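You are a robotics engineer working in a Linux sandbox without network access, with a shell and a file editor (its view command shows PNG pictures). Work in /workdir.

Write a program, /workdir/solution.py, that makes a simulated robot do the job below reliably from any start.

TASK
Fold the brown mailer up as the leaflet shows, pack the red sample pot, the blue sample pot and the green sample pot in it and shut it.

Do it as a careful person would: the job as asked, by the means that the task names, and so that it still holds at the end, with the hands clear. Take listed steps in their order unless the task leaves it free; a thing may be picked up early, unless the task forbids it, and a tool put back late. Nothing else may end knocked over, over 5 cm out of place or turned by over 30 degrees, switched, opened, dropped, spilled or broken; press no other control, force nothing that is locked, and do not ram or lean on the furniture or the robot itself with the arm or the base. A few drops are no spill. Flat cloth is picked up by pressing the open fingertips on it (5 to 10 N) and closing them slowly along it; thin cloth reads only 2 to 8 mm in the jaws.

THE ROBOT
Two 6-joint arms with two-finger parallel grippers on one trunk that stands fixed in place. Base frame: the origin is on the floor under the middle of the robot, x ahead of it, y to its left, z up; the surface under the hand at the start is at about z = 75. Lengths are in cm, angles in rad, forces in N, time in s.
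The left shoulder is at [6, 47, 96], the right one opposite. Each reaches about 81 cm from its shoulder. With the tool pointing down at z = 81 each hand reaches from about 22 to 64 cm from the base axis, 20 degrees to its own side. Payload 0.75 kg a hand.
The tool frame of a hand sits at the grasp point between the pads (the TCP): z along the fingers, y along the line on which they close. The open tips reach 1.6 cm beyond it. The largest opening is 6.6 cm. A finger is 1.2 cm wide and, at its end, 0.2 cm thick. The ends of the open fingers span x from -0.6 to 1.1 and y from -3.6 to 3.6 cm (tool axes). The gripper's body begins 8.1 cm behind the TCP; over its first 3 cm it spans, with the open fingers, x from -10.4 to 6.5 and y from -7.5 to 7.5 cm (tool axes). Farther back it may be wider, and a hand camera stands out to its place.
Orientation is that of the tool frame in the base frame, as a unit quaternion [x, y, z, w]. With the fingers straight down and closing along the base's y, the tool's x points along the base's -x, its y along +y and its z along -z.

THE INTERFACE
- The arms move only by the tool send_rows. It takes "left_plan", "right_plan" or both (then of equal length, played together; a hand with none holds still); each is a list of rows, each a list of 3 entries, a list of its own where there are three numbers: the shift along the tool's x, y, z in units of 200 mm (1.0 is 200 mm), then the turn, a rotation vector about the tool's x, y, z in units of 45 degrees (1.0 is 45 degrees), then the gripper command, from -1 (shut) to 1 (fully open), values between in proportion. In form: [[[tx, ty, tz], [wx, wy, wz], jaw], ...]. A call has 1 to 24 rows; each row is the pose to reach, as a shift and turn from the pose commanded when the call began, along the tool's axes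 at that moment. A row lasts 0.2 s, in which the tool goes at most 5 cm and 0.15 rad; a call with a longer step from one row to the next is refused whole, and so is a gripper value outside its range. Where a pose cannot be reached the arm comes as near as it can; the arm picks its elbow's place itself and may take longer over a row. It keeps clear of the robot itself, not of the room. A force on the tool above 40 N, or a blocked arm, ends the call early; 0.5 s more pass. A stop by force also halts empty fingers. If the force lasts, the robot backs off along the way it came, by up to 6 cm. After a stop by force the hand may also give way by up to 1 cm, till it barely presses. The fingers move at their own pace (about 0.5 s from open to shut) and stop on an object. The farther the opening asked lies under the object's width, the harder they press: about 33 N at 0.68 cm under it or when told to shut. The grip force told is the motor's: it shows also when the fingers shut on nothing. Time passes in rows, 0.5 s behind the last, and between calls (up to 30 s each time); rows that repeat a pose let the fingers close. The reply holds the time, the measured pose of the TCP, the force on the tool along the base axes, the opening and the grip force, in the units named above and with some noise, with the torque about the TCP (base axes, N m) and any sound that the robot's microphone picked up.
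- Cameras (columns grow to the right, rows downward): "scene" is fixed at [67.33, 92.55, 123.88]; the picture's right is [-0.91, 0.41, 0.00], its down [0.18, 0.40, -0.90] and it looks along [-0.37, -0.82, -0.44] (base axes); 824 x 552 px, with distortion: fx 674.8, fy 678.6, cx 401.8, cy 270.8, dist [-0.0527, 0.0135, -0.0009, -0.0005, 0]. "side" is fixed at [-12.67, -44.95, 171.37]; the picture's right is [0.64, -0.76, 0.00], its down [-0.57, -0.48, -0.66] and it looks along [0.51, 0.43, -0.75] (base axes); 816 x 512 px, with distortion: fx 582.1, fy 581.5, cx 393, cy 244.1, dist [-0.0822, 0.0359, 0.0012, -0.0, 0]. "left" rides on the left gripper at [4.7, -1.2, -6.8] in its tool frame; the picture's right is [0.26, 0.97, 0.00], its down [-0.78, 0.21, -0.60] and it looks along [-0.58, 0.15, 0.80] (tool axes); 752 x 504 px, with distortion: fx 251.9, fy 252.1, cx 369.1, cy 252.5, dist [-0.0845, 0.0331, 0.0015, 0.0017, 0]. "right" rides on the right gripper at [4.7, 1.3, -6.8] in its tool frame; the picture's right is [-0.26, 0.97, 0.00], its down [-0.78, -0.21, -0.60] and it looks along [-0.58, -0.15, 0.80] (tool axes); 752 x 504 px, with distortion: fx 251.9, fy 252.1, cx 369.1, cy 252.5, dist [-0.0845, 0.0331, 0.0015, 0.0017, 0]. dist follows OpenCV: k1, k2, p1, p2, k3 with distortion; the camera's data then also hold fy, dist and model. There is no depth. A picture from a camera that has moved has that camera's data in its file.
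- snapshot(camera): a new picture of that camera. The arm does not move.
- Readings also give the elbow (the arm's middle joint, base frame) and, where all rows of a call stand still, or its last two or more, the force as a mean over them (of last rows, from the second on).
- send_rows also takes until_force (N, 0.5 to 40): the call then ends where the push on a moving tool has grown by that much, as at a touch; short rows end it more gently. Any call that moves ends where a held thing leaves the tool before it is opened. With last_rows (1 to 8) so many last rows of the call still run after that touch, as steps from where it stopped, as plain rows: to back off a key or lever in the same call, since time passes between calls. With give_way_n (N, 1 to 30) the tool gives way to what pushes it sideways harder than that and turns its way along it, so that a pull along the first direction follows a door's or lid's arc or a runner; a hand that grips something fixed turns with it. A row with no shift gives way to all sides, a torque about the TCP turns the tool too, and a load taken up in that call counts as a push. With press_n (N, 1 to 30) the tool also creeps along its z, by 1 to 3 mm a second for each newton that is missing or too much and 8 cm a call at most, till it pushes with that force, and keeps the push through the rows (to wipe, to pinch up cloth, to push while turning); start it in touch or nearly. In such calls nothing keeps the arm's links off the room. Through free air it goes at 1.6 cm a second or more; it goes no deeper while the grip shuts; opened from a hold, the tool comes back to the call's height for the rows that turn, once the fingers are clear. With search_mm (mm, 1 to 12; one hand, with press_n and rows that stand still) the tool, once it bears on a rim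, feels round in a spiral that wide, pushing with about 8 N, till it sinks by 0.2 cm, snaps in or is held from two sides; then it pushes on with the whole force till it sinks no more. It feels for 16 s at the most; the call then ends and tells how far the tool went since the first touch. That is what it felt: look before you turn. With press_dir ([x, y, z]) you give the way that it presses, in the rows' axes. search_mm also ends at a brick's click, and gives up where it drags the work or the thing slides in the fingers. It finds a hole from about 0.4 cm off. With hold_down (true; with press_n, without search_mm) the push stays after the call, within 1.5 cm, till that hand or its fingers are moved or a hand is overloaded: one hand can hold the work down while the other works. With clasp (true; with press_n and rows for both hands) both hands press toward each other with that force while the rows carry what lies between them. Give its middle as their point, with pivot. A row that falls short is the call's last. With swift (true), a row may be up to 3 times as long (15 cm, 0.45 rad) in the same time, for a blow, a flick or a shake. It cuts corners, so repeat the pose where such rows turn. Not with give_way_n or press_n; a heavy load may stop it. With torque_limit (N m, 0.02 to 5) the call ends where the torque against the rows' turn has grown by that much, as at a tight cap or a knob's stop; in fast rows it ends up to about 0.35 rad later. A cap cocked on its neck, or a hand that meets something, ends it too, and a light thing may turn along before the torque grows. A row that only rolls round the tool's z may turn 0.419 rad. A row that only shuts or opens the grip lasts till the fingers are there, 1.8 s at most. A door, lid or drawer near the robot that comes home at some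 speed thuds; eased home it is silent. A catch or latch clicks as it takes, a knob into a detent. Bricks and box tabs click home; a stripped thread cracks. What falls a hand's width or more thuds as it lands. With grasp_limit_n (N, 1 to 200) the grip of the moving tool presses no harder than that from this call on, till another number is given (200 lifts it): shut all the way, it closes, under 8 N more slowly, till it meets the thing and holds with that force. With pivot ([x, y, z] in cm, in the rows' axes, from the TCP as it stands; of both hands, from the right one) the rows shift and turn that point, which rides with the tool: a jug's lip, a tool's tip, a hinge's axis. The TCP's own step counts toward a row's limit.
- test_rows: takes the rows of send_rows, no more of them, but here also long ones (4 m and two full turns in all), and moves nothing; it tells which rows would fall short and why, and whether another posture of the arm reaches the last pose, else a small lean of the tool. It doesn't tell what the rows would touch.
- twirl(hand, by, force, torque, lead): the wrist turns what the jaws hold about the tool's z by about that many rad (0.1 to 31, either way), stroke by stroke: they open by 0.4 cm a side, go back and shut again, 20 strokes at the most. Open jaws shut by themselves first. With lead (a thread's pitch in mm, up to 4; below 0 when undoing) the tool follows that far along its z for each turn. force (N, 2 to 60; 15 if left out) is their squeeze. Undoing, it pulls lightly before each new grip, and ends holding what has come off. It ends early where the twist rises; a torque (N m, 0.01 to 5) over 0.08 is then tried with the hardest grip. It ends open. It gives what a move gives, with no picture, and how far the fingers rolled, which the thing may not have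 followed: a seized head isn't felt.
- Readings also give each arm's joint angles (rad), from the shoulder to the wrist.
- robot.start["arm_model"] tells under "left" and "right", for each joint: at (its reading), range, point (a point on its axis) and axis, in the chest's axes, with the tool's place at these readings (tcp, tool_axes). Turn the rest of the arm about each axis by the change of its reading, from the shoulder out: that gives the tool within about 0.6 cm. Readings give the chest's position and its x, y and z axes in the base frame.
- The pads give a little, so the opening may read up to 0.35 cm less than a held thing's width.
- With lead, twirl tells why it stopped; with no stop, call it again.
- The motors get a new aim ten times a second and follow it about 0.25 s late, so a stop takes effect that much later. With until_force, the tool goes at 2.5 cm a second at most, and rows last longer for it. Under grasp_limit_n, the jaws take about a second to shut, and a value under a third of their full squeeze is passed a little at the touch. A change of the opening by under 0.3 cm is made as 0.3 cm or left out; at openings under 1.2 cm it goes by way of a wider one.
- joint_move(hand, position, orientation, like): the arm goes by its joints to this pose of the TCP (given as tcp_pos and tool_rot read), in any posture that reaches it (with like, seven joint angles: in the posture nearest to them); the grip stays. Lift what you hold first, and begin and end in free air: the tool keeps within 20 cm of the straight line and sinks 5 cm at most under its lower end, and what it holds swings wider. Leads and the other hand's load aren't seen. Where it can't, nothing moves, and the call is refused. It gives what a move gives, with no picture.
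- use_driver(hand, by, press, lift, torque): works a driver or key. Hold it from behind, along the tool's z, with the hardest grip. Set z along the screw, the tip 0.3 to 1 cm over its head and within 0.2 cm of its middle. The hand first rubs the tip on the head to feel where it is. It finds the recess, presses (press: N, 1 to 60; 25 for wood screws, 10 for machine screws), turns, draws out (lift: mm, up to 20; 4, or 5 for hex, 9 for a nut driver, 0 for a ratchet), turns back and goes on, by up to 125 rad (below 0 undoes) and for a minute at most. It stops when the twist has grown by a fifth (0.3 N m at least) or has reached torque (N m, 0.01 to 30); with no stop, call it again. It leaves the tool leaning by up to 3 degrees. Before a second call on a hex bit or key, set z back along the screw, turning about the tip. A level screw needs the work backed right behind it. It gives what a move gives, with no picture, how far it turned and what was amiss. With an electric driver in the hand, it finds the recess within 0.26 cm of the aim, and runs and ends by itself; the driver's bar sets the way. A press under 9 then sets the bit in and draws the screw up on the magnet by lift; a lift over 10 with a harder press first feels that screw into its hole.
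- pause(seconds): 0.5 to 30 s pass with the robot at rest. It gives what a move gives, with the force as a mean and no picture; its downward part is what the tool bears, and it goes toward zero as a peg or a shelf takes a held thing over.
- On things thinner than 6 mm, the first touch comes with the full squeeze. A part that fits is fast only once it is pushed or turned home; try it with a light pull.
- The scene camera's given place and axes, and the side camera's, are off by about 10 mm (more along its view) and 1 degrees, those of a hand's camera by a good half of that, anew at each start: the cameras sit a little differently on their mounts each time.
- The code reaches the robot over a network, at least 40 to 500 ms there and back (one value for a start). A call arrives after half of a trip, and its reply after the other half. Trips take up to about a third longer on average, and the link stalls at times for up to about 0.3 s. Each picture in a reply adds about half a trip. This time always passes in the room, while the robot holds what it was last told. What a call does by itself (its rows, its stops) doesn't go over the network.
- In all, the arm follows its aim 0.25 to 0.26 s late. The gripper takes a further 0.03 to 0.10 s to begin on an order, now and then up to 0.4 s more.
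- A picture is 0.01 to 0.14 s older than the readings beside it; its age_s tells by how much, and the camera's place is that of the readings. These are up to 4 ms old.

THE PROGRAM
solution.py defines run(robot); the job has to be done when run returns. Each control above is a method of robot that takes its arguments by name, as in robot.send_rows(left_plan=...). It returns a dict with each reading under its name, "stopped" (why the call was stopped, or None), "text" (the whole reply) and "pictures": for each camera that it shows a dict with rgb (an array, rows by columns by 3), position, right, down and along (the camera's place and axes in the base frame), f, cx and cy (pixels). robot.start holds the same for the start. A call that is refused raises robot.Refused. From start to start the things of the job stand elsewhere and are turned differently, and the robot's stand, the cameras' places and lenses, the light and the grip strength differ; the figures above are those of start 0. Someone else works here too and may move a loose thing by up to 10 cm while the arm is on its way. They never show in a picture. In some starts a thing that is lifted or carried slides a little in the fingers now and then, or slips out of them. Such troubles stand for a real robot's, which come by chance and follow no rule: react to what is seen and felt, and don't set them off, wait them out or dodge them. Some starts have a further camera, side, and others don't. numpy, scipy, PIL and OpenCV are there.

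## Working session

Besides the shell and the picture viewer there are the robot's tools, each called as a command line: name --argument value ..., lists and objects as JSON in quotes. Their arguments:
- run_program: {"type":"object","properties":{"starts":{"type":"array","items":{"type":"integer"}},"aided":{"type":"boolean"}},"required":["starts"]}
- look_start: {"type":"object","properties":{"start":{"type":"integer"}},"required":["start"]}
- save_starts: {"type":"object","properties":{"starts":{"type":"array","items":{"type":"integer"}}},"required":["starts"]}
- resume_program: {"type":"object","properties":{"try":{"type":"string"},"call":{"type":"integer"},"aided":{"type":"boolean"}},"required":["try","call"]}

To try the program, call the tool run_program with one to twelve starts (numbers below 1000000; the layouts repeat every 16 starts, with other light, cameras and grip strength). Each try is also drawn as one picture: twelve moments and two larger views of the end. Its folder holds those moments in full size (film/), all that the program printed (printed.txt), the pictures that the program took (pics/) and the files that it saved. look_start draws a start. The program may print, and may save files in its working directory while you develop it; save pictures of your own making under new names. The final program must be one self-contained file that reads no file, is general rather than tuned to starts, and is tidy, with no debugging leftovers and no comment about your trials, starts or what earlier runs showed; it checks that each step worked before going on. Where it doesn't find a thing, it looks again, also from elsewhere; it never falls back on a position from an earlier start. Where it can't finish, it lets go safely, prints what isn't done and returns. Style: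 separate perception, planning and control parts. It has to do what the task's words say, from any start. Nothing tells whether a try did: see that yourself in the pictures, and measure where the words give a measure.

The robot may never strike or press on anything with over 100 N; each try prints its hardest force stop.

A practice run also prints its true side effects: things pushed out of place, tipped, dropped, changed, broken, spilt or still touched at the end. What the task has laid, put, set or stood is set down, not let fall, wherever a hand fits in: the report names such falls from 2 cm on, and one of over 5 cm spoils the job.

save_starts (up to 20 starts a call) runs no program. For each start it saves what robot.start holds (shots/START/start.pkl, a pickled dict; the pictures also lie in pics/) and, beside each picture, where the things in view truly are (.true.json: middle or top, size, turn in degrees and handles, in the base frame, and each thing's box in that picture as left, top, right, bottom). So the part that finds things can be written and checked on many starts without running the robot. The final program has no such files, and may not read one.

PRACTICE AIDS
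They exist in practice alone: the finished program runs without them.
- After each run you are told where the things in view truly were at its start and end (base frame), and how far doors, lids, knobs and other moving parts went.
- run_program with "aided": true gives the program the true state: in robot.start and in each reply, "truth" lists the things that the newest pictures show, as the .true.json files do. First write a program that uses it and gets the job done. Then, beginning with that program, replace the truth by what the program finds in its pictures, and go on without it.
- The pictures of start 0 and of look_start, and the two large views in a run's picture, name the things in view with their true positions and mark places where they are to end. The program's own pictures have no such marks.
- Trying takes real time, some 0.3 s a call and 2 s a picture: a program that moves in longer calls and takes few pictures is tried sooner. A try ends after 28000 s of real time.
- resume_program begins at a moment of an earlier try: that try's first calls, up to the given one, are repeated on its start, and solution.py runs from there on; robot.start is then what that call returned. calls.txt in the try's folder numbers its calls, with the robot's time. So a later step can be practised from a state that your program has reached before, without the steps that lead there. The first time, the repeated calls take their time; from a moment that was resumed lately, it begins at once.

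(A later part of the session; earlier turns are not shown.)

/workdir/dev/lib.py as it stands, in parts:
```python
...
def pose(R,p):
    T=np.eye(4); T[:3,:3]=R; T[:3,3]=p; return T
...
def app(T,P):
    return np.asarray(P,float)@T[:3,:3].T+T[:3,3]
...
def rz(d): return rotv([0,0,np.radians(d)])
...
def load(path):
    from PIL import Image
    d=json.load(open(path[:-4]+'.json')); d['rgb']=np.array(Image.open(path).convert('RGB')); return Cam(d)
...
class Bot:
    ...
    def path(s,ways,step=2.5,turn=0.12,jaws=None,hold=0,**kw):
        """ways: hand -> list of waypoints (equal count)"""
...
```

```bash
cd /workdir && cat dev/lib.py && cat dev/ctl.py && cat dev/show.sh dev/mont.py
```

```text
import numpy as np, cv2, json
from scipy.spatial.transform import Rotation as Rot
np.set_printoptions(precision=2,suppress=True,linewidth=160)
def unit(v):
    v=np.asarray(v,float); return v/np.linalg.norm(v)
def pose(R,p):
    T=np.eye(4); T[:3,:3]=R; T[:3,3]=p; return T
def inv(T):
    return pose(T[:3,:3].T,-T[:3,:3].T@T[:3,3])
def app(T,P):
    return np.asarray(P,float)@T[:3,:3].T+T[:3,3]
def rotv(v): return Rot.from_rotvec(v).as_matrix()
def logr(R): return Rot.from_matrix(R).as_rotvec()
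def rz(d): return rotv([0,0,np.radians(d)])
def rx(d): return rotv([np.radians(d),0,0])
def ry(d): return rotv([0,np.radians(d),0])
DOWN=np.diag([-1.,1,-1])
def frame(z,y):
    z=unit(z); y=np.asarray(y,float); y=unit(y-z*(y@z)); return np.c_[np.cross(y,z),y,z]
def lerp(A,B,t):
    return pose(A[:3,:3]@rotv(t*logr(A[:3,:3].T@B[:3,:3])),A[:3,3]+t*(B[:3,3]-A[:3,3]))
TIP=1.6
def tip_pose(R,p):
    return pose(R,np.asarray(p,float)-R[:,2]*TIP)
class Cam:
    def __init__(s,d):
        s.K=np.array([[d['f'],0,d['cx']],[0,d.get('fy',d['f']),d['cy']],[0,0,1.]]); s.dist=np.array(d.get('dist',[0]*5),float)
        R=np.c_[d['right'],d['down'],d['along']]; U,_,V=np.linalg.svd(R)
        s.T=pose(U@V,d['position']); s.rgb=d.get('rgb')
    def proj(s,P,T=None):
        Q=app(inv(s.T if T is None else T),P); z=np.maximum(Q[...,2],1e-3); x=Q[...,0]/z; y=Q[...,1]/z
        k1,k2,p1,p2,k3=s.dist; r=x*x+y*y; f=1+k1*r+k2*r*r+k3*r**3
        return np.stack([s.K[0,0]*(x*f+2*p1*x*y+p2*(r+2*x*x))+s.K[0,2], s.K[1,1]*(y*f+p1*(r+2*y*y)+2*p2*x*y)+s.K[1,2]],-1)
    def rays(s,px,T=None):
        T=s.T if T is None else T
        n=cv2.undistortPointsIter(np.asarray(px,float).reshape(-1,1,2),s.K,s.dist,None,None,(3,50,1e-8)).reshape(-1,2)
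        return np.c_[n,np.ones(len(n))]@T[:3,:3].T
    def plane(s,px,z,T=None):
        T=s.T if T is None else T
        d=s.rays(px,T); return T[:3,3]+d*((z-T[2,3])/d[:,2])[:,None]
def load(path):
    from PIL import Image
    d=json.load(open(path[:-4]+'.json')); d['rgb']=np.array(Image.open(path).convert('RGB')); return Cam(d)
HANDS=('left','right')
class Bot:
    def __init__(s,robot,cmd=None):
        s.robot=robot; s.last=robot.start; s.n=0
        s.cmd={h:s.meas(h) for h in HANDS}; s.jaw={h:s.last[h+'_grip_width']/3.3-1 for h in HANDS}
        s.truth={}; s.note(robot.start); s.log=[]
    def note(s,r):
        for t in r.get('truth',[]) or []: s.truth[t['name'].replace('brown mailer ','')]=t
    def meas(s,h): return pose(Rot.from_quat(s.last[h+'_tool_rot']).as_matrix(),s.last[h+'_tcp_pos'])
    def tip(s,h): return app(s.meas(h),[0,0,TIP])
    def force(s,h): return np.array(s.last.get(h+'_mean force',s.last[h+'_contact_force']))
    def snap(s,c):
        r=s.robot.snapshot(camera=c); s.n+=1; s.note(r); return Cam(r['pictures'][c])
    def angles(s,*names):
        return {k:t['now'] for k,t in s.truth.items() if 'now' in t and (abs(t['now'])>0.25 or k in names)}
    def pause(s,t=0.5):
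        s.last=s.robot.pause(seconds=t); s.n+=1; return s.last
    def rows(s,plans,jaws=None,**kw):
        """plans: hand -> list of absolute poses (<=24)"""
        a={}
        for h,L in plans.items():
            Ci=inv(s.cmd[h]); rows=[]
            for i,T in enumerate(L):
                D=Ci@T; j=(jaws or {}).get(h,s.jaw[h]); j=j[i] if np.ndim(j) else j
                rows.append([(D[:3,3]/20).tolist(),(logr(D[:3,:3])/(np.pi/4)).tolist(),float(j)])
            a[h+'_plan']=rows
        r=s.robot.send_rows(**a,**kw); s.last=r; s.n+=1
        for h,L in plans.items():
            s.jaw[h]=a[h+'_plan'][-1][2]
            if 'now the measured one' in r['text']: s.cmd[h]=s.meas(h)
            elif r['stopped']:
                pts=[s.cmd[h]]+list(L); m=s.meas(h); best=None
                import re
                g=re.search(r'row (\d+)',r['stopped']); k=int(g.group(1)) if g else len(L)
                for i in range(k):
                    A,B=pts[i],pts[i+1]; d=B[:3,3]-A[:3,3]; t=np.clip((m[:3,3]-A[:3,3])@d/max(d@d,1e-9),0,1)
                    e=np.linalg.norm(A[:3,3]+t*d-m[:3,3])
                    if best is None or e<=best[0]: best=(e,lerp(A,B,t))
                s.cmd[h]=best[1]
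            else: s.cmd[h]=L[-1]
        if r['stopped']: print('  stopped:',r['stopped'])
        extra=[l for l in r['text'].split('\n') if not l.startswith(('left_','right_','chest','time_s','left joints','right joints','stopped','stops so far'))]
        if extra: print('  text:',extra)
        s.log.append(({h:s.cmd[h].copy() for h in HANDS},{k:v for k,v in r.items() if k not in('truth','pictures')}))
        return r
    def path(s,ways,step=2.5,turn=0.12,jaws=None,hold=0,**kw):
        """ways: hand -> list of waypoints (equal count)"""
        n=len(next(iter(ways.values()))); cur={h:s.cmd[h] for h in ways}; out={h:[] for h in ways}
        for i in range(n):
            k=max(1,*[int(np.ceil(max(np.linalg.norm(ways[h][i][:3,3]-cur[h][:3,3])/step,np.linalg.norm(logr(cur[h][:3,:3].T@ways[h][i][:3,:3]))/turn))) for h in ways])
            for h in ways:
                out[h]+=[lerp(cur[h],ways[h][i],(j+1)/k) for j in range(k)]; cur[h]=ways[h][i]
        for h in ways: out[h]+=[cur[h]]*hold
        N=len(next(iter(out.values())))
        for i in range(0,N,24):
            r=s.rows({h:out[h][i:i+24] for h in ways},jaws,**kw)
            if r['stopped']: break
        return r
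    def go(s,h,T,jaw=None,**kw):
        return s.path({h:T if isinstance(T,list) else [T]},jaws=None if jaw is None else {h:jaw},**kw)
    def shift(s,h,d,**kw):
        T=s.cmd[h].copy(); T[:3,3]+=d; return s.go(h,T,**kw)
    def settle(s,h,T,n=3,tol=0.15):
        for i in range(n):
            m=s.meas(h); e=T[:3,3]-m[:3,3]; w=logr(T[:3,:3]@m[:3,:3].T)
            if np.linalg.norm(e)<tol: break
            C=s.cmd[h]; s.go(h,pose(rotv(w*0.7)@C[:3,:3],C[:3,3]+e),hold=1)
    def say(s,tag,*hands):
        for h in hands or HANDS:
            print(f"[{s.n}] {tag} {h} t={s.last['time_s']} tip",s.tip(h),'cmd-meas',s.cmd[h][:3,3]-s.meas(h)[:3,3],'rot',np.degrees(logr(s.cmd[h][:3,:3]@s.meas(h)[:3,:3].T)),'F',s.force(h),'w',s.last[h+'_grip_width'])
def skew(a): return np.array([[0,-a[2],a[1]],[a[2],0,-a[0]],[-a[1],a[0],0]])
def _rz(a): c,s=np.cos(a),np.sin(a); return np.array([[c,-s,0],[s,c,0],[0,0,1.]])
def _ry(a): c,s=np.cos(a),np.sin(a); return np.array([[c,0,s],[0,1.,0],[-s,0,c]])
class Unreachable(Exception): pass
class Arm:
    J=[0,1,3,4,5,6]; UP=np.array([5.955,0,30.0]); FORE=30.0; HAND=19.97
    def __init__(s,start,h):
        m=start['arm_model'][h]; s.S=np.array(m['point'][1])+[0,0,96.]; s.sg=m['axis'][0][2]
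        s.q0=np.array(m['at'])[s.J]; s.rng=np.array(m['range'])[s.J]
    def fk(s,q,full=False):
        R0=_rz(s.sg*q[0]); R1=R0@_ry(q[1]); E=s.S+R1@s.UP; R2=R1@_ry(q[2]); W=E+R2[:,2]*s.FORE
        R3=R2@_rz(s.sg*q[3]); R4=R3@_ry(q[4]); R5=R4@_rz(s.sg*q[5]); T=pose(R5,W+R5[:,2]*s.HAND)
        if not full: return T
        return T,np.array([s.S,s.S,E,W,W,W]),np.array([s.sg*R0[:,2],R0[:,1],R1[:,1],s.sg*R2[:,2],R3[:,1],s.sg*R4[:,2]])
    def solve(s,T):
        d=T[:3,3]-T[:3,2]*s.HAND-s.S; yaw=np.arctan2(d[1],d[0]); L=np.linalg.norm(d); a=np.linalg.norm(s.UP); off=np.arctan2(s.UP[0],s.UP[2])
        c=(L*L-a*a-s.FORE**2)/(2*a*s.FORE)
        if abs(c)>=1: return []
        e=np.arccos(c); q1=np.arctan2(np.hypot(d[0],d[1]),d[2])-np.arctan2(s.FORE*np.sin(e),a+s.FORE*c)-off; q2=e+off
        W=(_rz(yaw)@_ry(q1+q2)).T@T[:3,:3]; out=[]
        for k in (1,-1):
            q=np.array([s.sg*yaw,q1,q2,s.sg*np.arctan2(k*W[1,2],k*W[0,2]),k*np.arccos(np.clip(W[2,2],-1,1)),s.sg*np.arctan2(k*W[2,1],-k*W[2,0])])
            if np.all(q>s.rng[:,0]+0.03) and np.all(q<s.rng[:,1]-0.03): out.append(q)
        return out
    def ik(s,T,q,n=0):
        c=s.solve(T)
        if not c: raise Unreachable(str(T[:3,3]))
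        return min(c,key=lambda x:np.abs(x-q).sum()),0
def tilt(az,t,roll=0):
    """tool leaning t degrees from straight down, pointing toward azimuth az; roll 0: closing line level, real camera underneath"""
    return rz(az)@ry(-t)@DOWN@rz(roll)
def mframe(b):
    t=b.truth['brown mailer']; return pose(rz(t['yaw']+90),[*t['centre'][:2],75.0])
def report(b,tag,*cams):
    for c in cams or ['scene']: b.snap(c)
    t=b.truth['brown mailer']; print(f'[{b.n}] {tag}: mailer',t['centre'],t['yaw']+90,t['tilt'],b.angles())

import sys,pickle
def quiet():
    sys.stdout=open('log.txt','w',buffering=1)
from lib import *
import re
KQ=np.array([43,265,227,10,37,10.4]); PLAY=np.array([2.5,16,6.5,2.5,3,2.5])*1e-3
class Hand:
    def __init__(s,start,h):
        s.h=h; s.arm=Arm(start,h); m=pose(Rot.from_quat(start[h+'_tool_rot']).as_matrix(),start[h+'_tcp_pos'])
        s.q=s.arm.ik(m,np.array(start[h+'_joint angles'])[Arm.J])[0]; s.aim=m; s.cmd=m; s.dir=np.zeros(6); s.bias=np.zeros(6); s.push=np.zeros(3); s.jaw=start[h+'_grip_width']/3.3-1
    def step(s,T,push,q=None):
        if q is None: q,e=s.arm.ik(T,s.q)
        if np.abs(q-s.q).max()>0.6: raise Unreachable(f'jump {s.h} {s.q} {q}')
        F,P,A=s.arm.fk(q,True); u=q+np.cross(A,app(F,getattr(s,'point',[0,0,TIP]))-P)@push/100/KQ
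        s.dir=np.clip(s.dir+(u-getattr(s,'u',s.q))/0.002,-1,1); s.q=q; s.u=u; s.aim=T; s.push=np.array(push,float)
        return s.arm.fk(u+PLAY*s.dir+s.bias)
class Bot2(Bot):
    def __init__(s,robot):
        Bot.__init__(s,robot); s.H={h:Hand(robot.start,h) for h in HANDS}
    def aim(s,h): return s.H[h].aim
    def move(s,ways,step=2.0,turn=0.1,jaws=None,push=None,hold=1,**kw):
        n=len(next(iter(ways.values()))); cur={h:s.H[h].aim for h in ways}; out={h:[] for h in ways}
        for i in range(n):
            k=max(1,*[int(np.ceil(max(np.linalg.norm(ways[h][i][:3,3]-cur[h][:3,3])/step,np.linalg.norm(logr(cur[h][:3,:3].T@ways[h][i][:3,:3]))/turn))) for h in ways])
            for h in ways:
                out[h]+=[lerp(cur[h],ways[h][i],(j+1)/k) for j in range(k)]; cur[h]=ways[h][i]
        for h in ways:
            H=s.H[h]; p0=H.push; p1=np.array((push or {}).get(h,p0),float); N=len(out[h])
            out[h]=[H.step(T,p0+(p1-p0)*(i+1)/N) for i,T in enumerate(out[h])]; out[h]+=[out[h][-1]]*hold
        N=len(next(iter(out.values())))
        for i in range(0,N,24):
            r=s.rows({h:out[h][i:i+24] for h in ways},jaws,**kw)
            if r['stopped'] or 'out of reach' in r['text']:
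                for h in ways: s.resync(h)
                break
        return r
    def travel(s,h,T,jaw=None,like=None):
        H=s.H[h]; q0=H.q; q1=H.arm.ik(T,q0 if like is None else like)[0]; n=2
        while True:
            Q=[q0+(q1-q0)*t for t in np.linspace(0,1,n+1)]; Ts=[H.arm.fk(q) for q in Q]
            if all(np.linalg.norm(a[:3,3]-b[:3,3])<3.5 and np.linalg.norm(logr(a[:3,:3].T@b[:3,:3]))<0.12 for a,b in zip(Ts,Ts[1:])) and np.abs(q1-q0).max()/n<0.15: break
            n+=1
        low=min(app(t,[0,0,TIP])[2] for t in Ts); lift=max(0,min(Ts[0][2,3],Ts[-1][2,3])-1.6-low)
        if lift>1: print('  travel dips',lift)
        L=[H.step(t,np.zeros(3),q) for t,q in zip(Ts[1:],Q[1:])]; L.append(L[-1])
        for i in range(0,len(L),24):
            r=s.rows({h:L[i:i+24]},None if jaw is None else {h:jaw})
            if r['stopped'] or 'out of reach' in r['text']: raise Unreachable(r['text'][-200:])
        qm=np.array(s.last[h+'_joint angles'])[Arm.J]
        if np.abs(qm-q1).max()>0.1: print('  posture differs',qm,q1); H.q=H.u=H.arm.ik(T,qm)[0]
        print('  travel',h,q1)
    def resync(s,h):
        H=s.H[h]; H.aim=s.meas(h); H.q=H.arm.ik(H.aim,np.array(s.last[h+'_joint angles'])[Arm.J])[0]; H.push=np.zeros(3); H.u=H.q
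        if 'out of reach' in s.last['text']: s.cmd[h]=s.meas(h)
    def to(s,h,T,jaw=None,push=None,**kw):
        return s.move({h:T if isinstance(T,list) else [T]},jaws=None if jaw is None else {h:jaw},push=None if push is None else {h:push},**kw)
    def by(s,h,d,**kw):
        T=s.aim(h).copy(); T[:3,3]+=d; return s.to(h,T,**kw)
    def trim(s,h):
        H=s.H[h]; e=H.q-H.arm.ik(s.meas(h),H.q)[0]; H.bias=H.bias+e
    def pt(s,h): return app(s.meas(h),getattr(s.H[h],'point',[0,0,TIP]))
    def apt(s,h): return app(s.aim(h),getattr(s.H[h],'point',[0,0,TIP]))
    def at(s,h,R,p): return pose(R,np.asarray(p,float)-R@getattr(s.H[h],'point',[0,0,TIP]))
    def say(s,tag,*hands):
        for h in hands or HANDS:
            print(f"[{s.n}] {tag} {h[0]} t={s.last['time_s']} pt",s.pt(h),'aim-meas',s.apt(h)-s.pt(h),'F',s.force(h).round(1),'w',s.last[h+'_grip_width'])
    def touch(s,h,floor,push=5,rate=0.3):
        """lower until the tip stops; then press"""
        s.trim(h); s.by(h,[0,0,floor-0.3-s.apt(h)[2]],step=rate)
        for i in range(4):
            gap=s.pt(h)[2]-s.apt(h)[2]
            if gap>0.25: break
            s.by(h,[0,0,-0.4])
        s.by(h,[0,0,gap],push=[0,0,-push],hold=2); return s.pt(h)[2]
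    def save(s,name='state.pkl'):
        pickle.dump((s.n,s.cmd,s.jaw,s.H,s.truth),open(name,'wb'))
    def restore(s,path):
        s.n,s.cmd,s.jaw,s.H,s.truth=pickle.load(open(path,'rb'))
def resumed(robot,path):
    b=Bot2.__new__(Bot2); b.robot=robot; b.last=robot.start; b.log=[]; b.restore(path)
    for h in HANDS: b.H[h].arm=Arm(pickle.load(open('/workdir/shots/0/start.pkl','rb')),h)
    return b
#!/bin/bash
# show.sh [n pictures] [cols] [width]
cd /workdir; R=$(ls -dt runs/* | sort | tail -1); echo $R; cat $R/log.txt; grep -A12 Traceback $R/printed.txt; python3 dev/mont.py tmp/m.png ${2:-3} ${3:-520} $(ls $R/pics/*.png | grep -v 000_ | tail -${1:-6})
import sys,glob
from PIL import Image, ImageDraw
# usage: mont.py out cols width files...
out,cols,w=sys.argv[1],int(sys.argv[2]),int(sys.argv[3]); fs=sys.argv[4:]
h=int(w*504/752); rows=(len(fs)+cols-1)//cols
W=Image.new('RGB',(cols*w,rows*h))
import numpy as np
for i,f in enumerate(fs):
    im=Image.open(f).convert('RGB').resize((w,h),Image.LANCZOS)
    im=Image.fromarray((255*(np.array(im)/255.)**0.65).astype('uint8'))
    ImageDraw.Draw(im).text((3,3),f.split('/')[-1][:-4],fill=(255,255,0))
    W.paste(im,((i%cols)*w,(i//cols)*h))
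W.save(out)
```

View /workdir/start0/pics/000_scene.png

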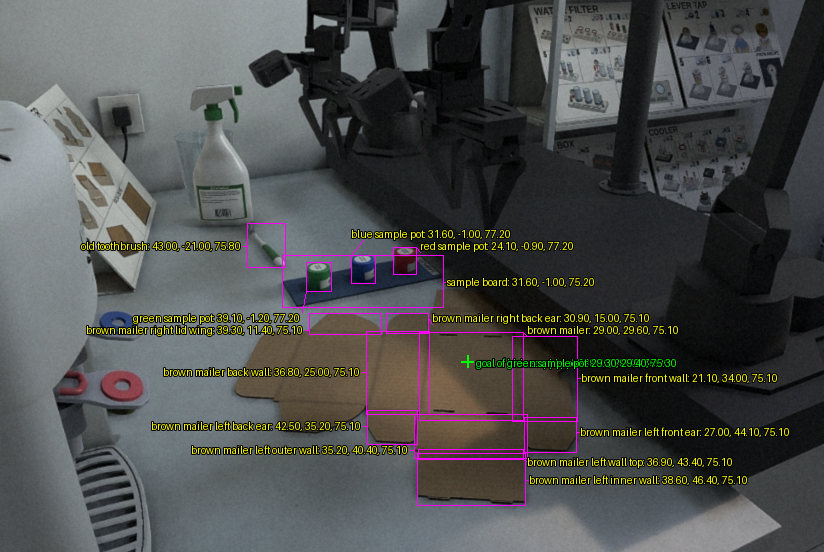

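View /workdir/start0/pics/000_side.png

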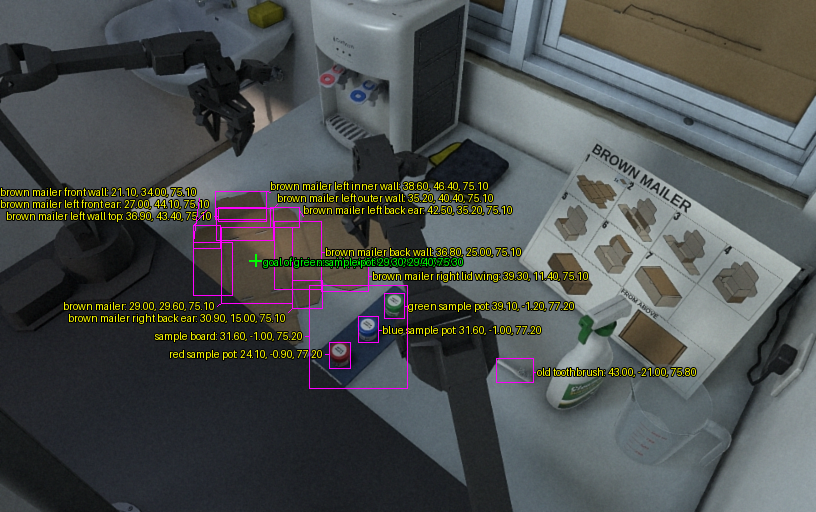

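```bash
cd /workdir && ls runs/003_start3/pics runs/002_start3/pics tmp && python3 -c "
import json
t=json.load(open('shots/0/pics/000_side.true.json'))
for x in (t if isinstance(t,list) else t['things']): print(x)
"
```

```text
runs/002_start3/pics:
000_left.json
000_left.png
000_right.json
000_right.png
000_scene.json
000_scene.png
000_side.json
000_side.png
003_left.json
003_left.png
004_scene.json
004_scene.png
009_left.json
009_left.png
010_scene.json
010_scene.png

runs/003_start3/pics:
000_left.json
000_left.png
000_right.json
000_right.png
000_scene.json
000_scene.png
000_side.json
000_side.png
002_left.json
002_left.png
004_left.json
004_left.png
007_left.json
007_left.png
009_left.json
009_left.png
011_left.json
011_left.png
014_left.json
014_left.png
016_left.json
016_left.png
019_left.json
019_left.png
022_left.json
022_left.png
026_left.json
026_left.png
027_right.json
027_right.png
029_left.json
029_left.png
030_right.json
030_right.png
033_left.json
033_left.png
034_right.json
034_right.png
036_left.json
036_left.png
037_right.json
037_right.png
040_left.json
040_left.png
043_left.json
043_left.png

tmp:
a.py
all_left.png
all_right.png
all_scene.png
all_side.png
leaf.png
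lst.py
m.png
sysid.py
sysid2.py
{'name': 'brown mailer', 'centre': [29.0, 29.6, 75.1], 'size': [18.6, 11.8, 0.3], 'yaw': -120.0, 'tilt': 0, 'foot_top_z': [75.0, 75.3], 'box': [221, 227, 292, 303]}
{'name': 'red sample pot', 'centre': [24.1, -0.9, 77.2], 'size': [3.8, 3.8, 3.4], 'yaw': -91.0, 'tilt': 0, 'foot_top_z': [75.5, 78.9], 'box': [329, 342, 350, 368]}
{'name': 'brown mailer inside', 'top': [29.3, 29.4, 75.3], 'size': [14.2, 9.1], 'yaw': -120.0}
{'name': 'blue sample pot', 'centre': [31.6, -1.0, 77.2], 'size': [3.8, 3.8, 3.4], 'yaw': -91.0, 'tilt': 0, 'foot_top_z': [75.5, 78.9], 'box': [358, 316, 378, 342]}
{'name': 'green sample pot', 'centre': [39.1, -1.2, 77.2], 'size': [3.8, 3.8, 3.4], 'yaw': -91.0, 'tilt': 0, 'foot_top_z': [75.5, 78.9], 'box': [384, 293, 404, 318]}
{'name': 'sample board', 'centre': [31.6, -1.0, 75.2], 'size': [9.0, 25.0, 0.5], 'yaw': -91.0, 'tilt': 0, 'foot_top_z': [75.0, 75.5], 'box': [309, 285, 407, 388]}
{'name': 'brown mailer left outer wall', 'centre': [35.2, 40.4, 75.1], 'moves': 'turns', 'axis': [0.87, -0.5, 0.0], 'pivot': [33.6, 37.6, 75.1], 'now': -0.0, 'shut_open': [90.0, 0.0], 'box': [216, 208, 273, 240]}
{'name': 'brown mailer right lid wing', 'centre': [39.3, 11.4, 75.1], 'handles': [[39.2, 8.9, 75.1]], 'moves': 'turns', 'axis': [-0.87, 0.5, 0.0], 'pivot': [40.3, 13.6, 75.1], 'now': 0.0, 'shut_open': [90.0, 0.0], 'box': [321, 264, 368, 291]}
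{'name': 'brown mailer left wall top', 'centre': [36.9, 43.4, 75.1], 'moves': 'turns', 'axis': [0.87, -0.5, 0.0], 'pivot': [36.7, 43.1, 75.1], 'now': 0.0, 'shut_open': [90.0, 0.0], 'box': [218, 207, 266, 221]}
{'name': 'brown mailer left back ear', 'centre': [42.5, 35.2, 75.1], 'handles': [[43.2, 37.2, 75.1]], 'moves': 'turns', 'axis': [0.87, -0.5, 0.0], 'pivot': [41.3, 32.8, 75.1], 'now': 0.0, 'shut_open': [90.0, 0.0], 'box': [270, 207, 299, 227]}
{'name': 'brown mailer left inner wall', 'centre': [38.6, 46.4, 75.1], 'handles': [[39.8, 48.4, 75.1]], 'moves': 'turns', 'axis': [0.87, -0.5, 0.0], 'pivot': [37.1, 43.7, 75.1], 'now': 0.0, 'shut_open': [90.0, 0.0], 'box': [215, 191, 266, 219]}
{'name': 'brown mailer left front ear', 'centre': [27.0, 44.1, 75.1], 'handles': [[28.4, 45.7, 75.1]], 'moves': 'turns', 'axis': [0.87, -0.5, 0.0], 'pivot': [25.5, 41.9, 75.1], 'now': -0.0, 'shut_open': [90.0, 0.0], 'box': [193, 225, 220, 248]}
{'name': 'brown mailer back wall', 'centre': [36.8, 25.0, 75.1], 'moves': 'turns', 'axis': [-0.5, -0.87, 0.0], 'pivot': [34.1, 26.6, 75.1], 'now': -0.0, 'shut_open': [90.0, 0.0], 'box': [274, 221, 321, 289]}
{'name': 'brown mailer right back ear', 'centre': [30.9, 15.0, 75.1], 'handles': [[29.5, 13.4, 75.1]], 'moves': 'turns', 'axis': [-0.87, 0.5, 0.0], 'pivot': [32.4, 17.2, 75.1], 'now': 0.0, 'shut_open': [90.0, 0.0], 'box': [292, 280, 322, 308]}
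{'name': 'brown mailer front wall', 'centre': [21.1, 34.0, 75.1], 'moves': 'turns', 'axis': [0.5, 0.87, 0.0], 'pivot': [23.8, 32.5, 75.1], 'now': 0.0, 'shut_open': [90.0, 0.0], 'box': [193, 242, 232, 295]}
{'name': 'old toothbrush', 'centre': [43.0, -21.0, 75.8], 'size': [19.0, 1.5, 1.7], 'yaw': -86.0, 'tilt': 0, 'foot_top_z': [75.0, 76.7], 'handles': [[42.7, -17.2, 75.4]], 'box': [496, 358, 533, 382]}
```

View /workdir/tmp/leaf.png

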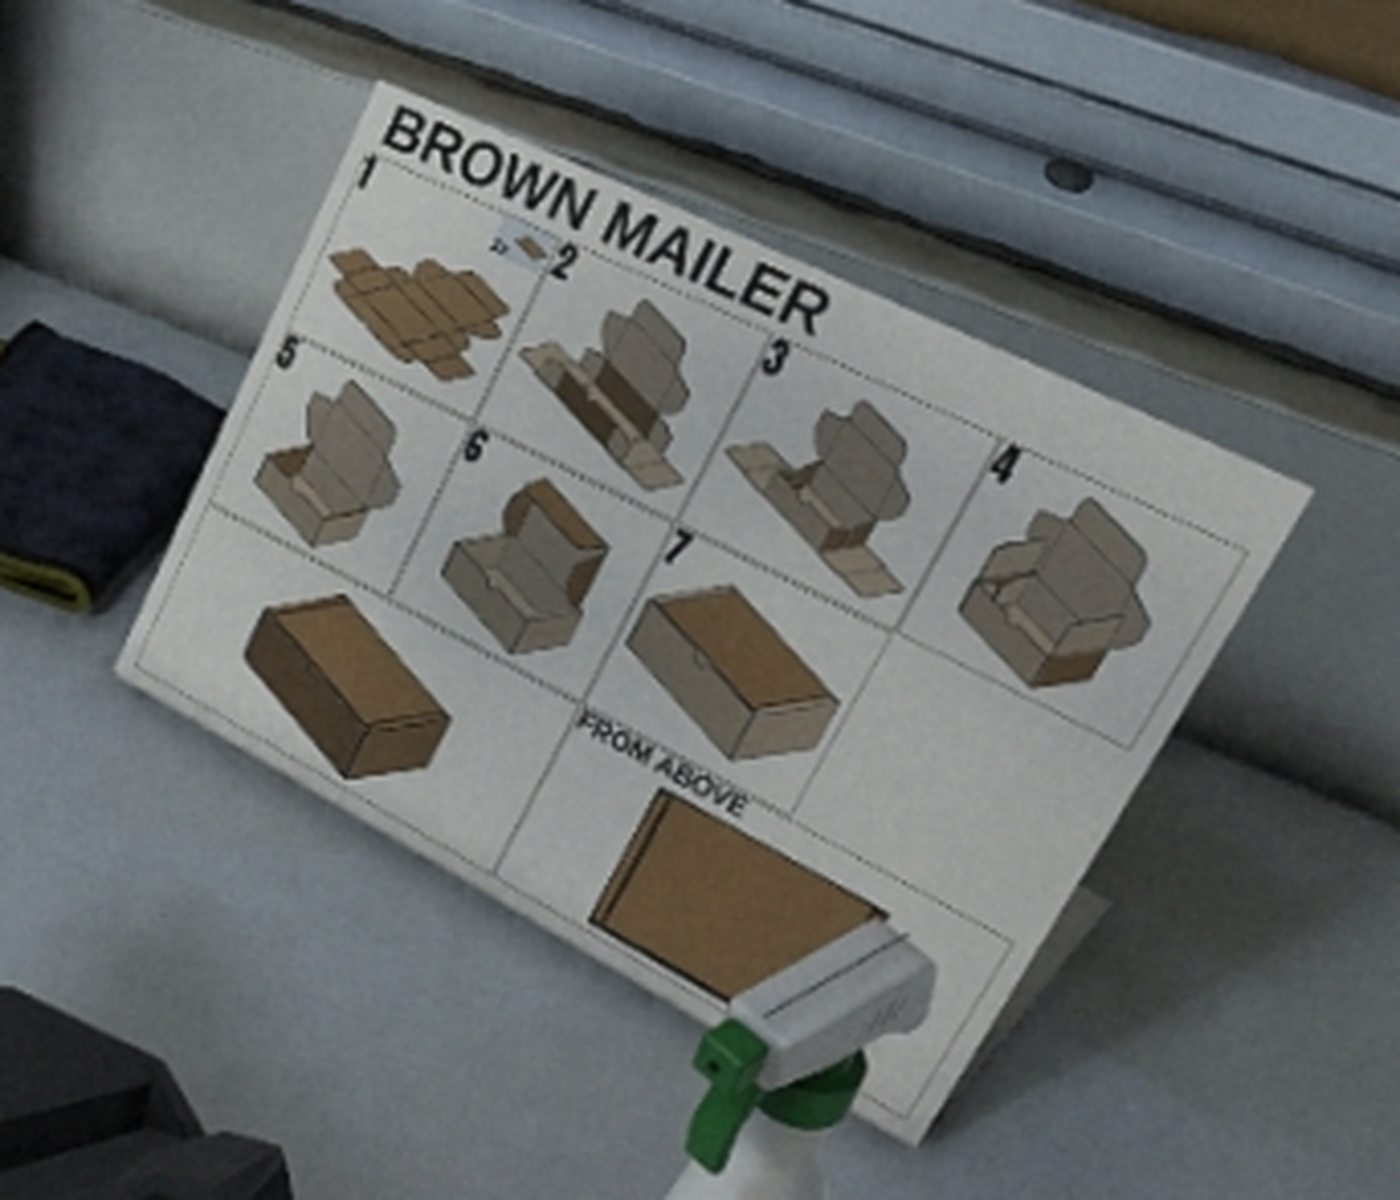

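```bash
cd /workdir && python3 dev/mont.py tmp/m.png 2 752 runs/003_start3/pics/002_left.png runs/003_start3/pics/009_left.png runs/003_start3/pics/016_left.png runs/002_start3/pics/009_left.png; cat runs/013_start12/log.txt | tail -60
```

```text
--- tilt 10 N 6
  travel left [0.4  0.34 1.94 0.22 0.79 0.34]
[23] touch l t=42.2 pt [41.53 30.6  75.07] aim-meas [-0.15  0.02  0.04] F [ 5.5 -2.3 -2.8] w 6.6
[24] in l t=44.3 pt [41.49 29.53 75.07] aim-meas [ 0.03 -0.51  0.03] F [-8.1  7.4  5.5] w 6.6
[25] push l t=45.7 pt [41.32 28.71 75.1 ] aim-meas [ 0.17  0.81 -0.03] F [ 5.4 16.2  0.6] w 6.6
[26] 8 l t=47.5 pt [40.97 28.44 75.66] aim-meas [0.36 0.21 0.36] F [ 0.2 22.6 -2. ] w 6.6
[27] 16 l t=49.1 pt [41.03 27.8  76.94] aim-meas [ 0.31  0.66 -0.02] F [-2.  18.8  2. ] w 6.6
[28] 16: mailer [43.3, 6.3, 75.1] 7.0 0 {'front wall': 0.3, 'right outer wall': 0.6, 'right back ear': 0.3, 'left outer wall': 28.6, 'left inner wall': -30.5, 'left wall top': -10.2}
[30] released: mailer [43.2, 6.3, 75.1] 7.0 0 {'front wall': 0.3, 'right outer wall': 0.6, 'right back ear': 0.3, 'left outer wall': 9.9, 'left inner wall': -11.8, 'left wall top': -0.5}
--- tilt 25 N 6
[33] touch l t=57.1 pt [40.43 29.22 75.2 ] aim-meas [-0.06  0.1  -0.01] F [ 2.1 -1.4 -1.8] w 6.6
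[34] in l t=59.3 pt [40.71 28.41 75.19] aim-meas [-0.2  -0.68  0.  ] F [-6.1  9.4  8.8] w 6.6
[35] push l t=60.7 pt [40.5  26.59 75.64] aim-meas [ 0.21  1.83 -0.45] F [-0.6  6.7 -2.5] w 6.6
[36] 8 l t=63.1 pt [40.3  25.02 76.92] aim-meas [ 0.21  1.5  -0.35] F [ 1.9  7.8 -3. ] w 6.6
[37] 16 l t=64.7 pt [40.2  24.72 77.66] aim-meas [ 0.32  1.61 -0.2 ] F [ 0.8  6.8 -3.3] w 6.6
[38] 16: mailer [43.2, 6.3, 75.1] 8.0 0 {'front wall': 0.3, 'right outer wall': 0.4, 'right back ear': 0.3, 'left outer wall': 46.6, 'left inner wall': -33.4, 'left wall top': -10.8}
[40] released: mailer [43.2, 6.3, 75.1] 8.0 0 {'front wall': 0.3, 'right outer wall': 0.4, 'right back ear': 0.3, 'left outer wall': 20.5, 'left inner wall': -12.3, 'left wall top': 0.9}
--- tilt 45 N 6
[43] touch l t=72.9 pt [39.88 29.19 75.45] aim-meas [ 0.09  0.08 -0.03] F [ 0.  -0.2  1.7] w 6.55
[44] in l t=75.1 pt [40.17 28.57 75.47] aim-meas [-0.06 -0.89 -0.04] F [-13.7  15.6  20.4] w 6.55
[45] push l t=76.4 pt [39.74 26.36 76.  ] aim-meas [ 0.43  2.21 -0.53] F [-0.9  0.3 -2.7] w 6.6
[46] 8 l t=79.2 pt [39.13 24.38 77.21] aim-meas [ 0.62  1.92 -0.29] F [ 2.3  1.3 -4.8] w 6.6
[47] 16 l t=80.8 pt [39.34 24.28 78.18] aim-meas [ 0.43  1.83 -0.36] F [ 5.  -1.6 -5.6] w 6.6
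[48] 16: mailer [43.2, 6.3, 75.1] 8.0 0 {'front wall': 0.3, 'right outer wall': 0.4, 'left outer wall': 27.8, 'left inner wall': -11.1, 'left wall top': 1.7}
[50] released: mailer [43.2, 6.3, 75.1] 8.0 0 {'front wall': 0.3, 'right outer wall': 0.4, 'left outer wall': 20.5, 'left inner wall': -11.4, 'left wall top': 1.3}
--- tilt 60 N 6
[53] touch l t=88.8 pt [40.04 29.22 75.64] aim-meas [-0.06  0.05 -0.1 ] F [ 4.5  0.1 -1. ] w 6.55
[54] in l t=90.9 pt [40.16 27.71 75.74] aim-meas [-0.05 -0.03 -0.2 ] F [-2.6  1.5  3.2] w 6.6
[55] push l t=92.3 pt [39.51 25.94 76.27] aim-meas [ 0.65  1.77 -0.52] F [-1.1  0.3 -3.7] w 6.6
[56] 8 l t=94.9 pt [38.89 24.22 77.51] aim-meas [ 0.63  1.66 -0.32] F [ 5.6 -0.1 -5.4] w 6.6
[57] 16 l t=96.4 pt [38.76 24.07 78.28] aim-meas [ 0.77  1.61 -0.19] F [ 4.5 -1.1 -5.6] w 6.6
[58] 16: mailer [43.2, 6.3, 75.1] 8.0 0 {'front wall': 0.3, 'right outer wall': 0.4, 'left outer wall': 24.4, 'left inner wall': -11.4, 'left wall top': 1.3}
[60] released: mailer [43.2, 6.4, 75.1] 8.0 0 {'front wall': 0.3, 'right outer wall': 0.4, 'left outer wall': 20.6, 'left inner wall': -11.4, 'left wall top': 1.3}
--- tilt 25 N 12
[63] touch l t=105.4 pt [39.99 29.46 75.22] aim-meas [-0.02 -0.08 -0.02] F [-1.5  0.5 -2.6] w 6.6
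[64] in l t=107.5 pt [40.39 28.13 75.21] aim-meas [-0.28 -0.35 -0.02] F [-5.9  6.4  6.1] w 6.6
```

View /workdir/tmp/m.png

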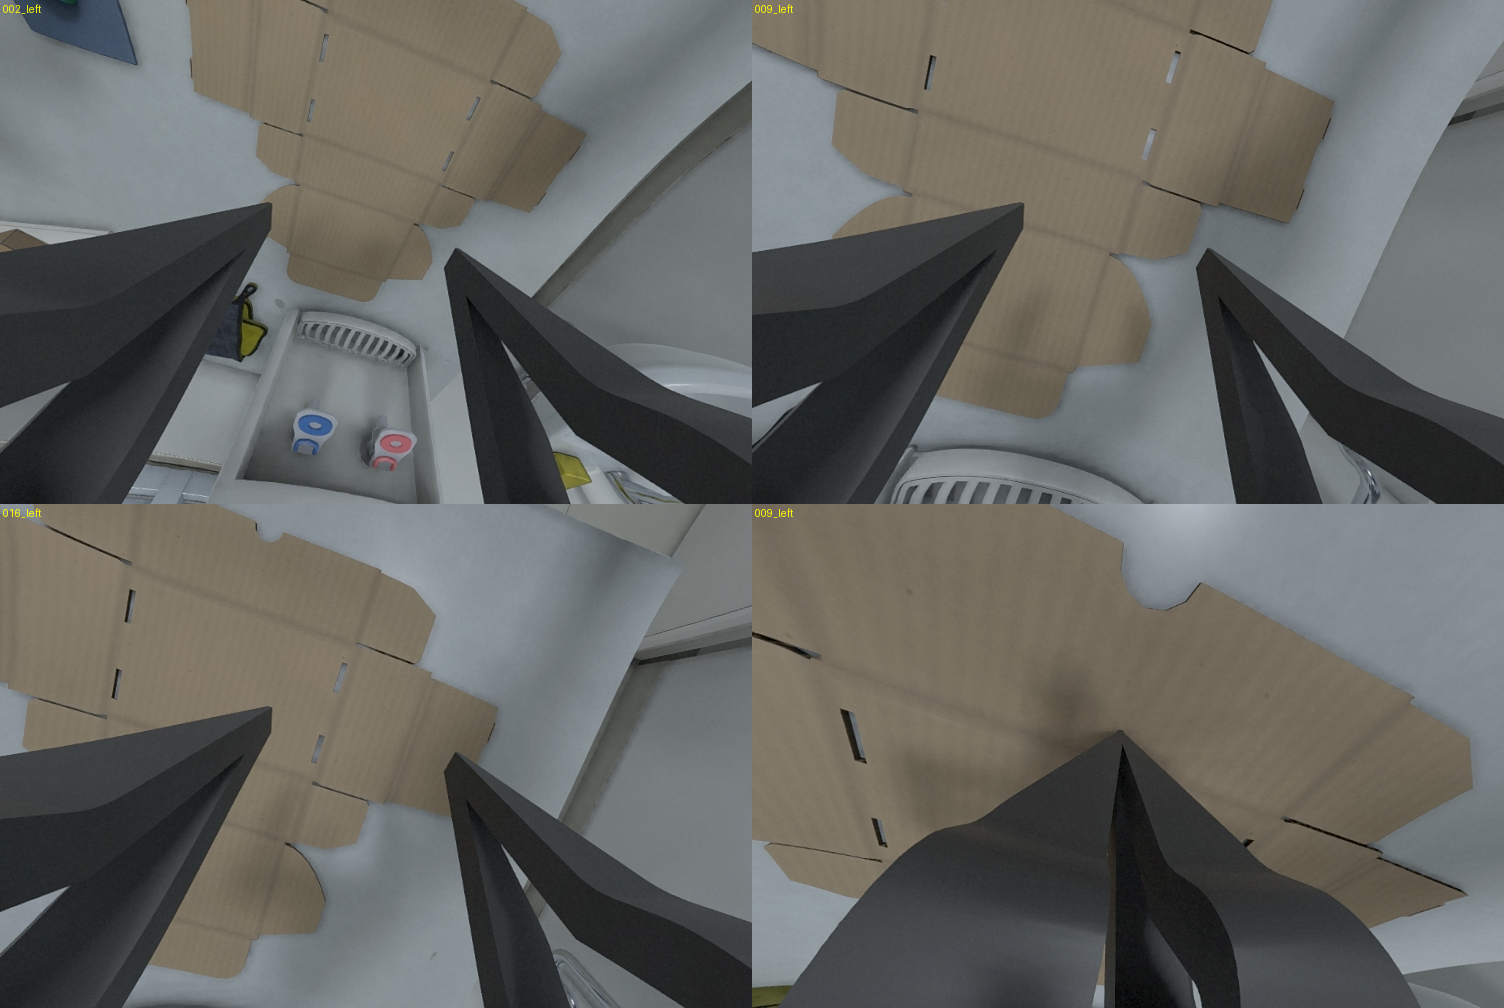

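```bash
cd /workdir && cat > tmp/lay.py <<'E'
import sys; sys.path.insert(0,'dev')
from lib import *
import glob
S=3.6; W=400;H=380
img=np.full((4*H,4*W,3),255,'uint8')
out=[(-12.2,-14.3),(-5.9,-14.3),(-5.9,-22.5),(5.9,-22.5),(5.9,-14.3),(23.6,-13.6),(23.6,-8.2),(29.2,-8.2),(29.2,8.2),(23.6,8.2),(23.6,13.6),(5.9,14.3),(5.9,22.5),(-5.9,22.5),(-5.9,14.3),(-12.2,14.3)]
for s in range(16):
    T={}
    for f in glob.glob(f'shots/{s}/pics/*.true.json'):
        t=json.load(open(f)); t=t if isinstance(t,list) else t['things']
        for x in t: T[x['name']]=x
    ox,oy=(s%4)*W,(s//4)*H
    P=lambda p:(int(ox+W*0.58-p[1]*S),int(oy+H-5-(p[0])*S))
    cv2.rectangle(img,(ox,oy),(ox+W,oy+H),(0,0,0))
    for g in range(0,100,10):
        cv2.line(img,P((g,64)),P((g,-46)),(230,230,230))
    for g in range(-40,70,10): cv2.line(img,P((0,g)),P((100,g)),(200,200,200) if g==0 else (230,230,230))
    cv2.line(img,P((18,64)),P((18,-46)),(0,0,0),2)
    cv2.ellipse(img,P((6,-47)),(int(75*S),int(75*S)),0,180,270,(0,160,0))
    m=T['brown mailer']; M=pose(rz(m['yaw']+90),m['centre'])
    cv2.polylines(img,[np.array([P(app(M,[*p,0])) for p in out])],True,(30,80,140),2)
    cv2.polylines(img,[np.array([P(app(M,[a*5.9,b*9.3,0])) for a,b in[(1,1),(1,-1),(-1,-1),(-1,1)]])],True,(30,80,140),1)
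    for k,x in T.items():
        if 'size' in x and 'centre' in x and not k.startswith('brown'):
            M=pose(rz(x['yaw']),x['centre']); c=(0,0,200) if 'pot' in k else (200,0,0)
            cv2.polylines(img,[np.array([P(app(M,[a*x['size'][0]/2,b*x['size'][1]/2,0])) for a,b in[(1,1),(1,-1),(-1,-1),(-1,1)]])],True,c,1)
            if 'pot' not in k: cv2.putText(img,k.split()[-1],P(x['centre']),0,0.35,c)
    cv2.putText(img,f"{s} h={m['yaw']+90:.0f} {m['centre'][:2]}",(ox+5,oy+15),0,0.5,(0,0,0))
    print(s,[ (k,x['centre'][:2],x.get('yaw')) for k,x in T.items() if 'centre' in x and not k.startswith('brown mailer ') and 'pot' not in k])
cv2.imwrite('tmp/m.png',img)
E
python3 tmp/lay.py | cut -c1-330
```

```text
0 [('brown mailer', [29.0, 29.6], -120.0), ('sample board', [31.6, -1.0], -91.0), ('old toothbrush', [43.0, -21.0], -86.0)]
1 [('brown mailer', [33.2, 17.3], -108.0), ('sample board', [35.0, -18.4], 13.0)]
2 [('brown mailer', [34.0, 26.7], -91.0), ('sample board', [35.7, -8.8], -5.0)]
3 [('brown mailer', [41.7, 22.1], -90.0), ('sample board', [34.6, -12.2], -84.0), ('old toothbrush', [48.0, -31.0], -86.0)]
4 [('brown mailer', [30.0, 18.4], -25.0), ('sample board', [50.0, -5.8], -45.0), ('blue cold water paddle', [49.6, 49.3], None)]
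5 [('brown mailer', [30.9, 19.9], -92.0)]
6 [('brown mailer', [42.1, 24.4], -87.0), ('sample board', [37.4, -6.3], -96.0), ('old toothbrush', [48.0, -26.0], -86.0)]
7 [('brown mailer', [40.5, 14.2], -54.0), ('sample board', [34.4, -23.1], 146.0)]
8 [('brown mailer', [41.7, 24.4], -51.0), ('sample board', [35.7, -0.6], -95.0)]
9 [('brown mailer', [32.8, 16.7], -61.0), ('sample board', [35.5, -11.8], -93.0)]
10 [('brown mailer', [26.6, 32.2], -101.0), ('sample board', [33.0, -10.4], 175.0)]
11 [('brown mailer', [36.1, 9.7], -80.0), ('sample board', [44.4, -18.1], -85.0), ('old toothbrush', [48.0, -36.0], -86.0), ('spray bottle trigger', [48.1, -50.7], None)]
12 [('brown mailer', [37.7, 11.9], -83.0), ('sample board', [34.6, -22.5], -87.0)]
13 [('brown mailer', [28.3, 8.8], -58.0), ('spray bottle trigger', [43.0, -55.8], None), ('sample board', [25.9, -28.2], 16.0), ('old toothbrush', [43.0, -41.0], -86.0), ('spray bottle', [46.5, -57.0], -20.0)]
14 [('brown mailer', [30.0, 16.7], -85.0)]
15 [('brown mailer', [39.4, 14.7], -47.0), ('sample board', [34.9, -16.3], -99.0)]
```

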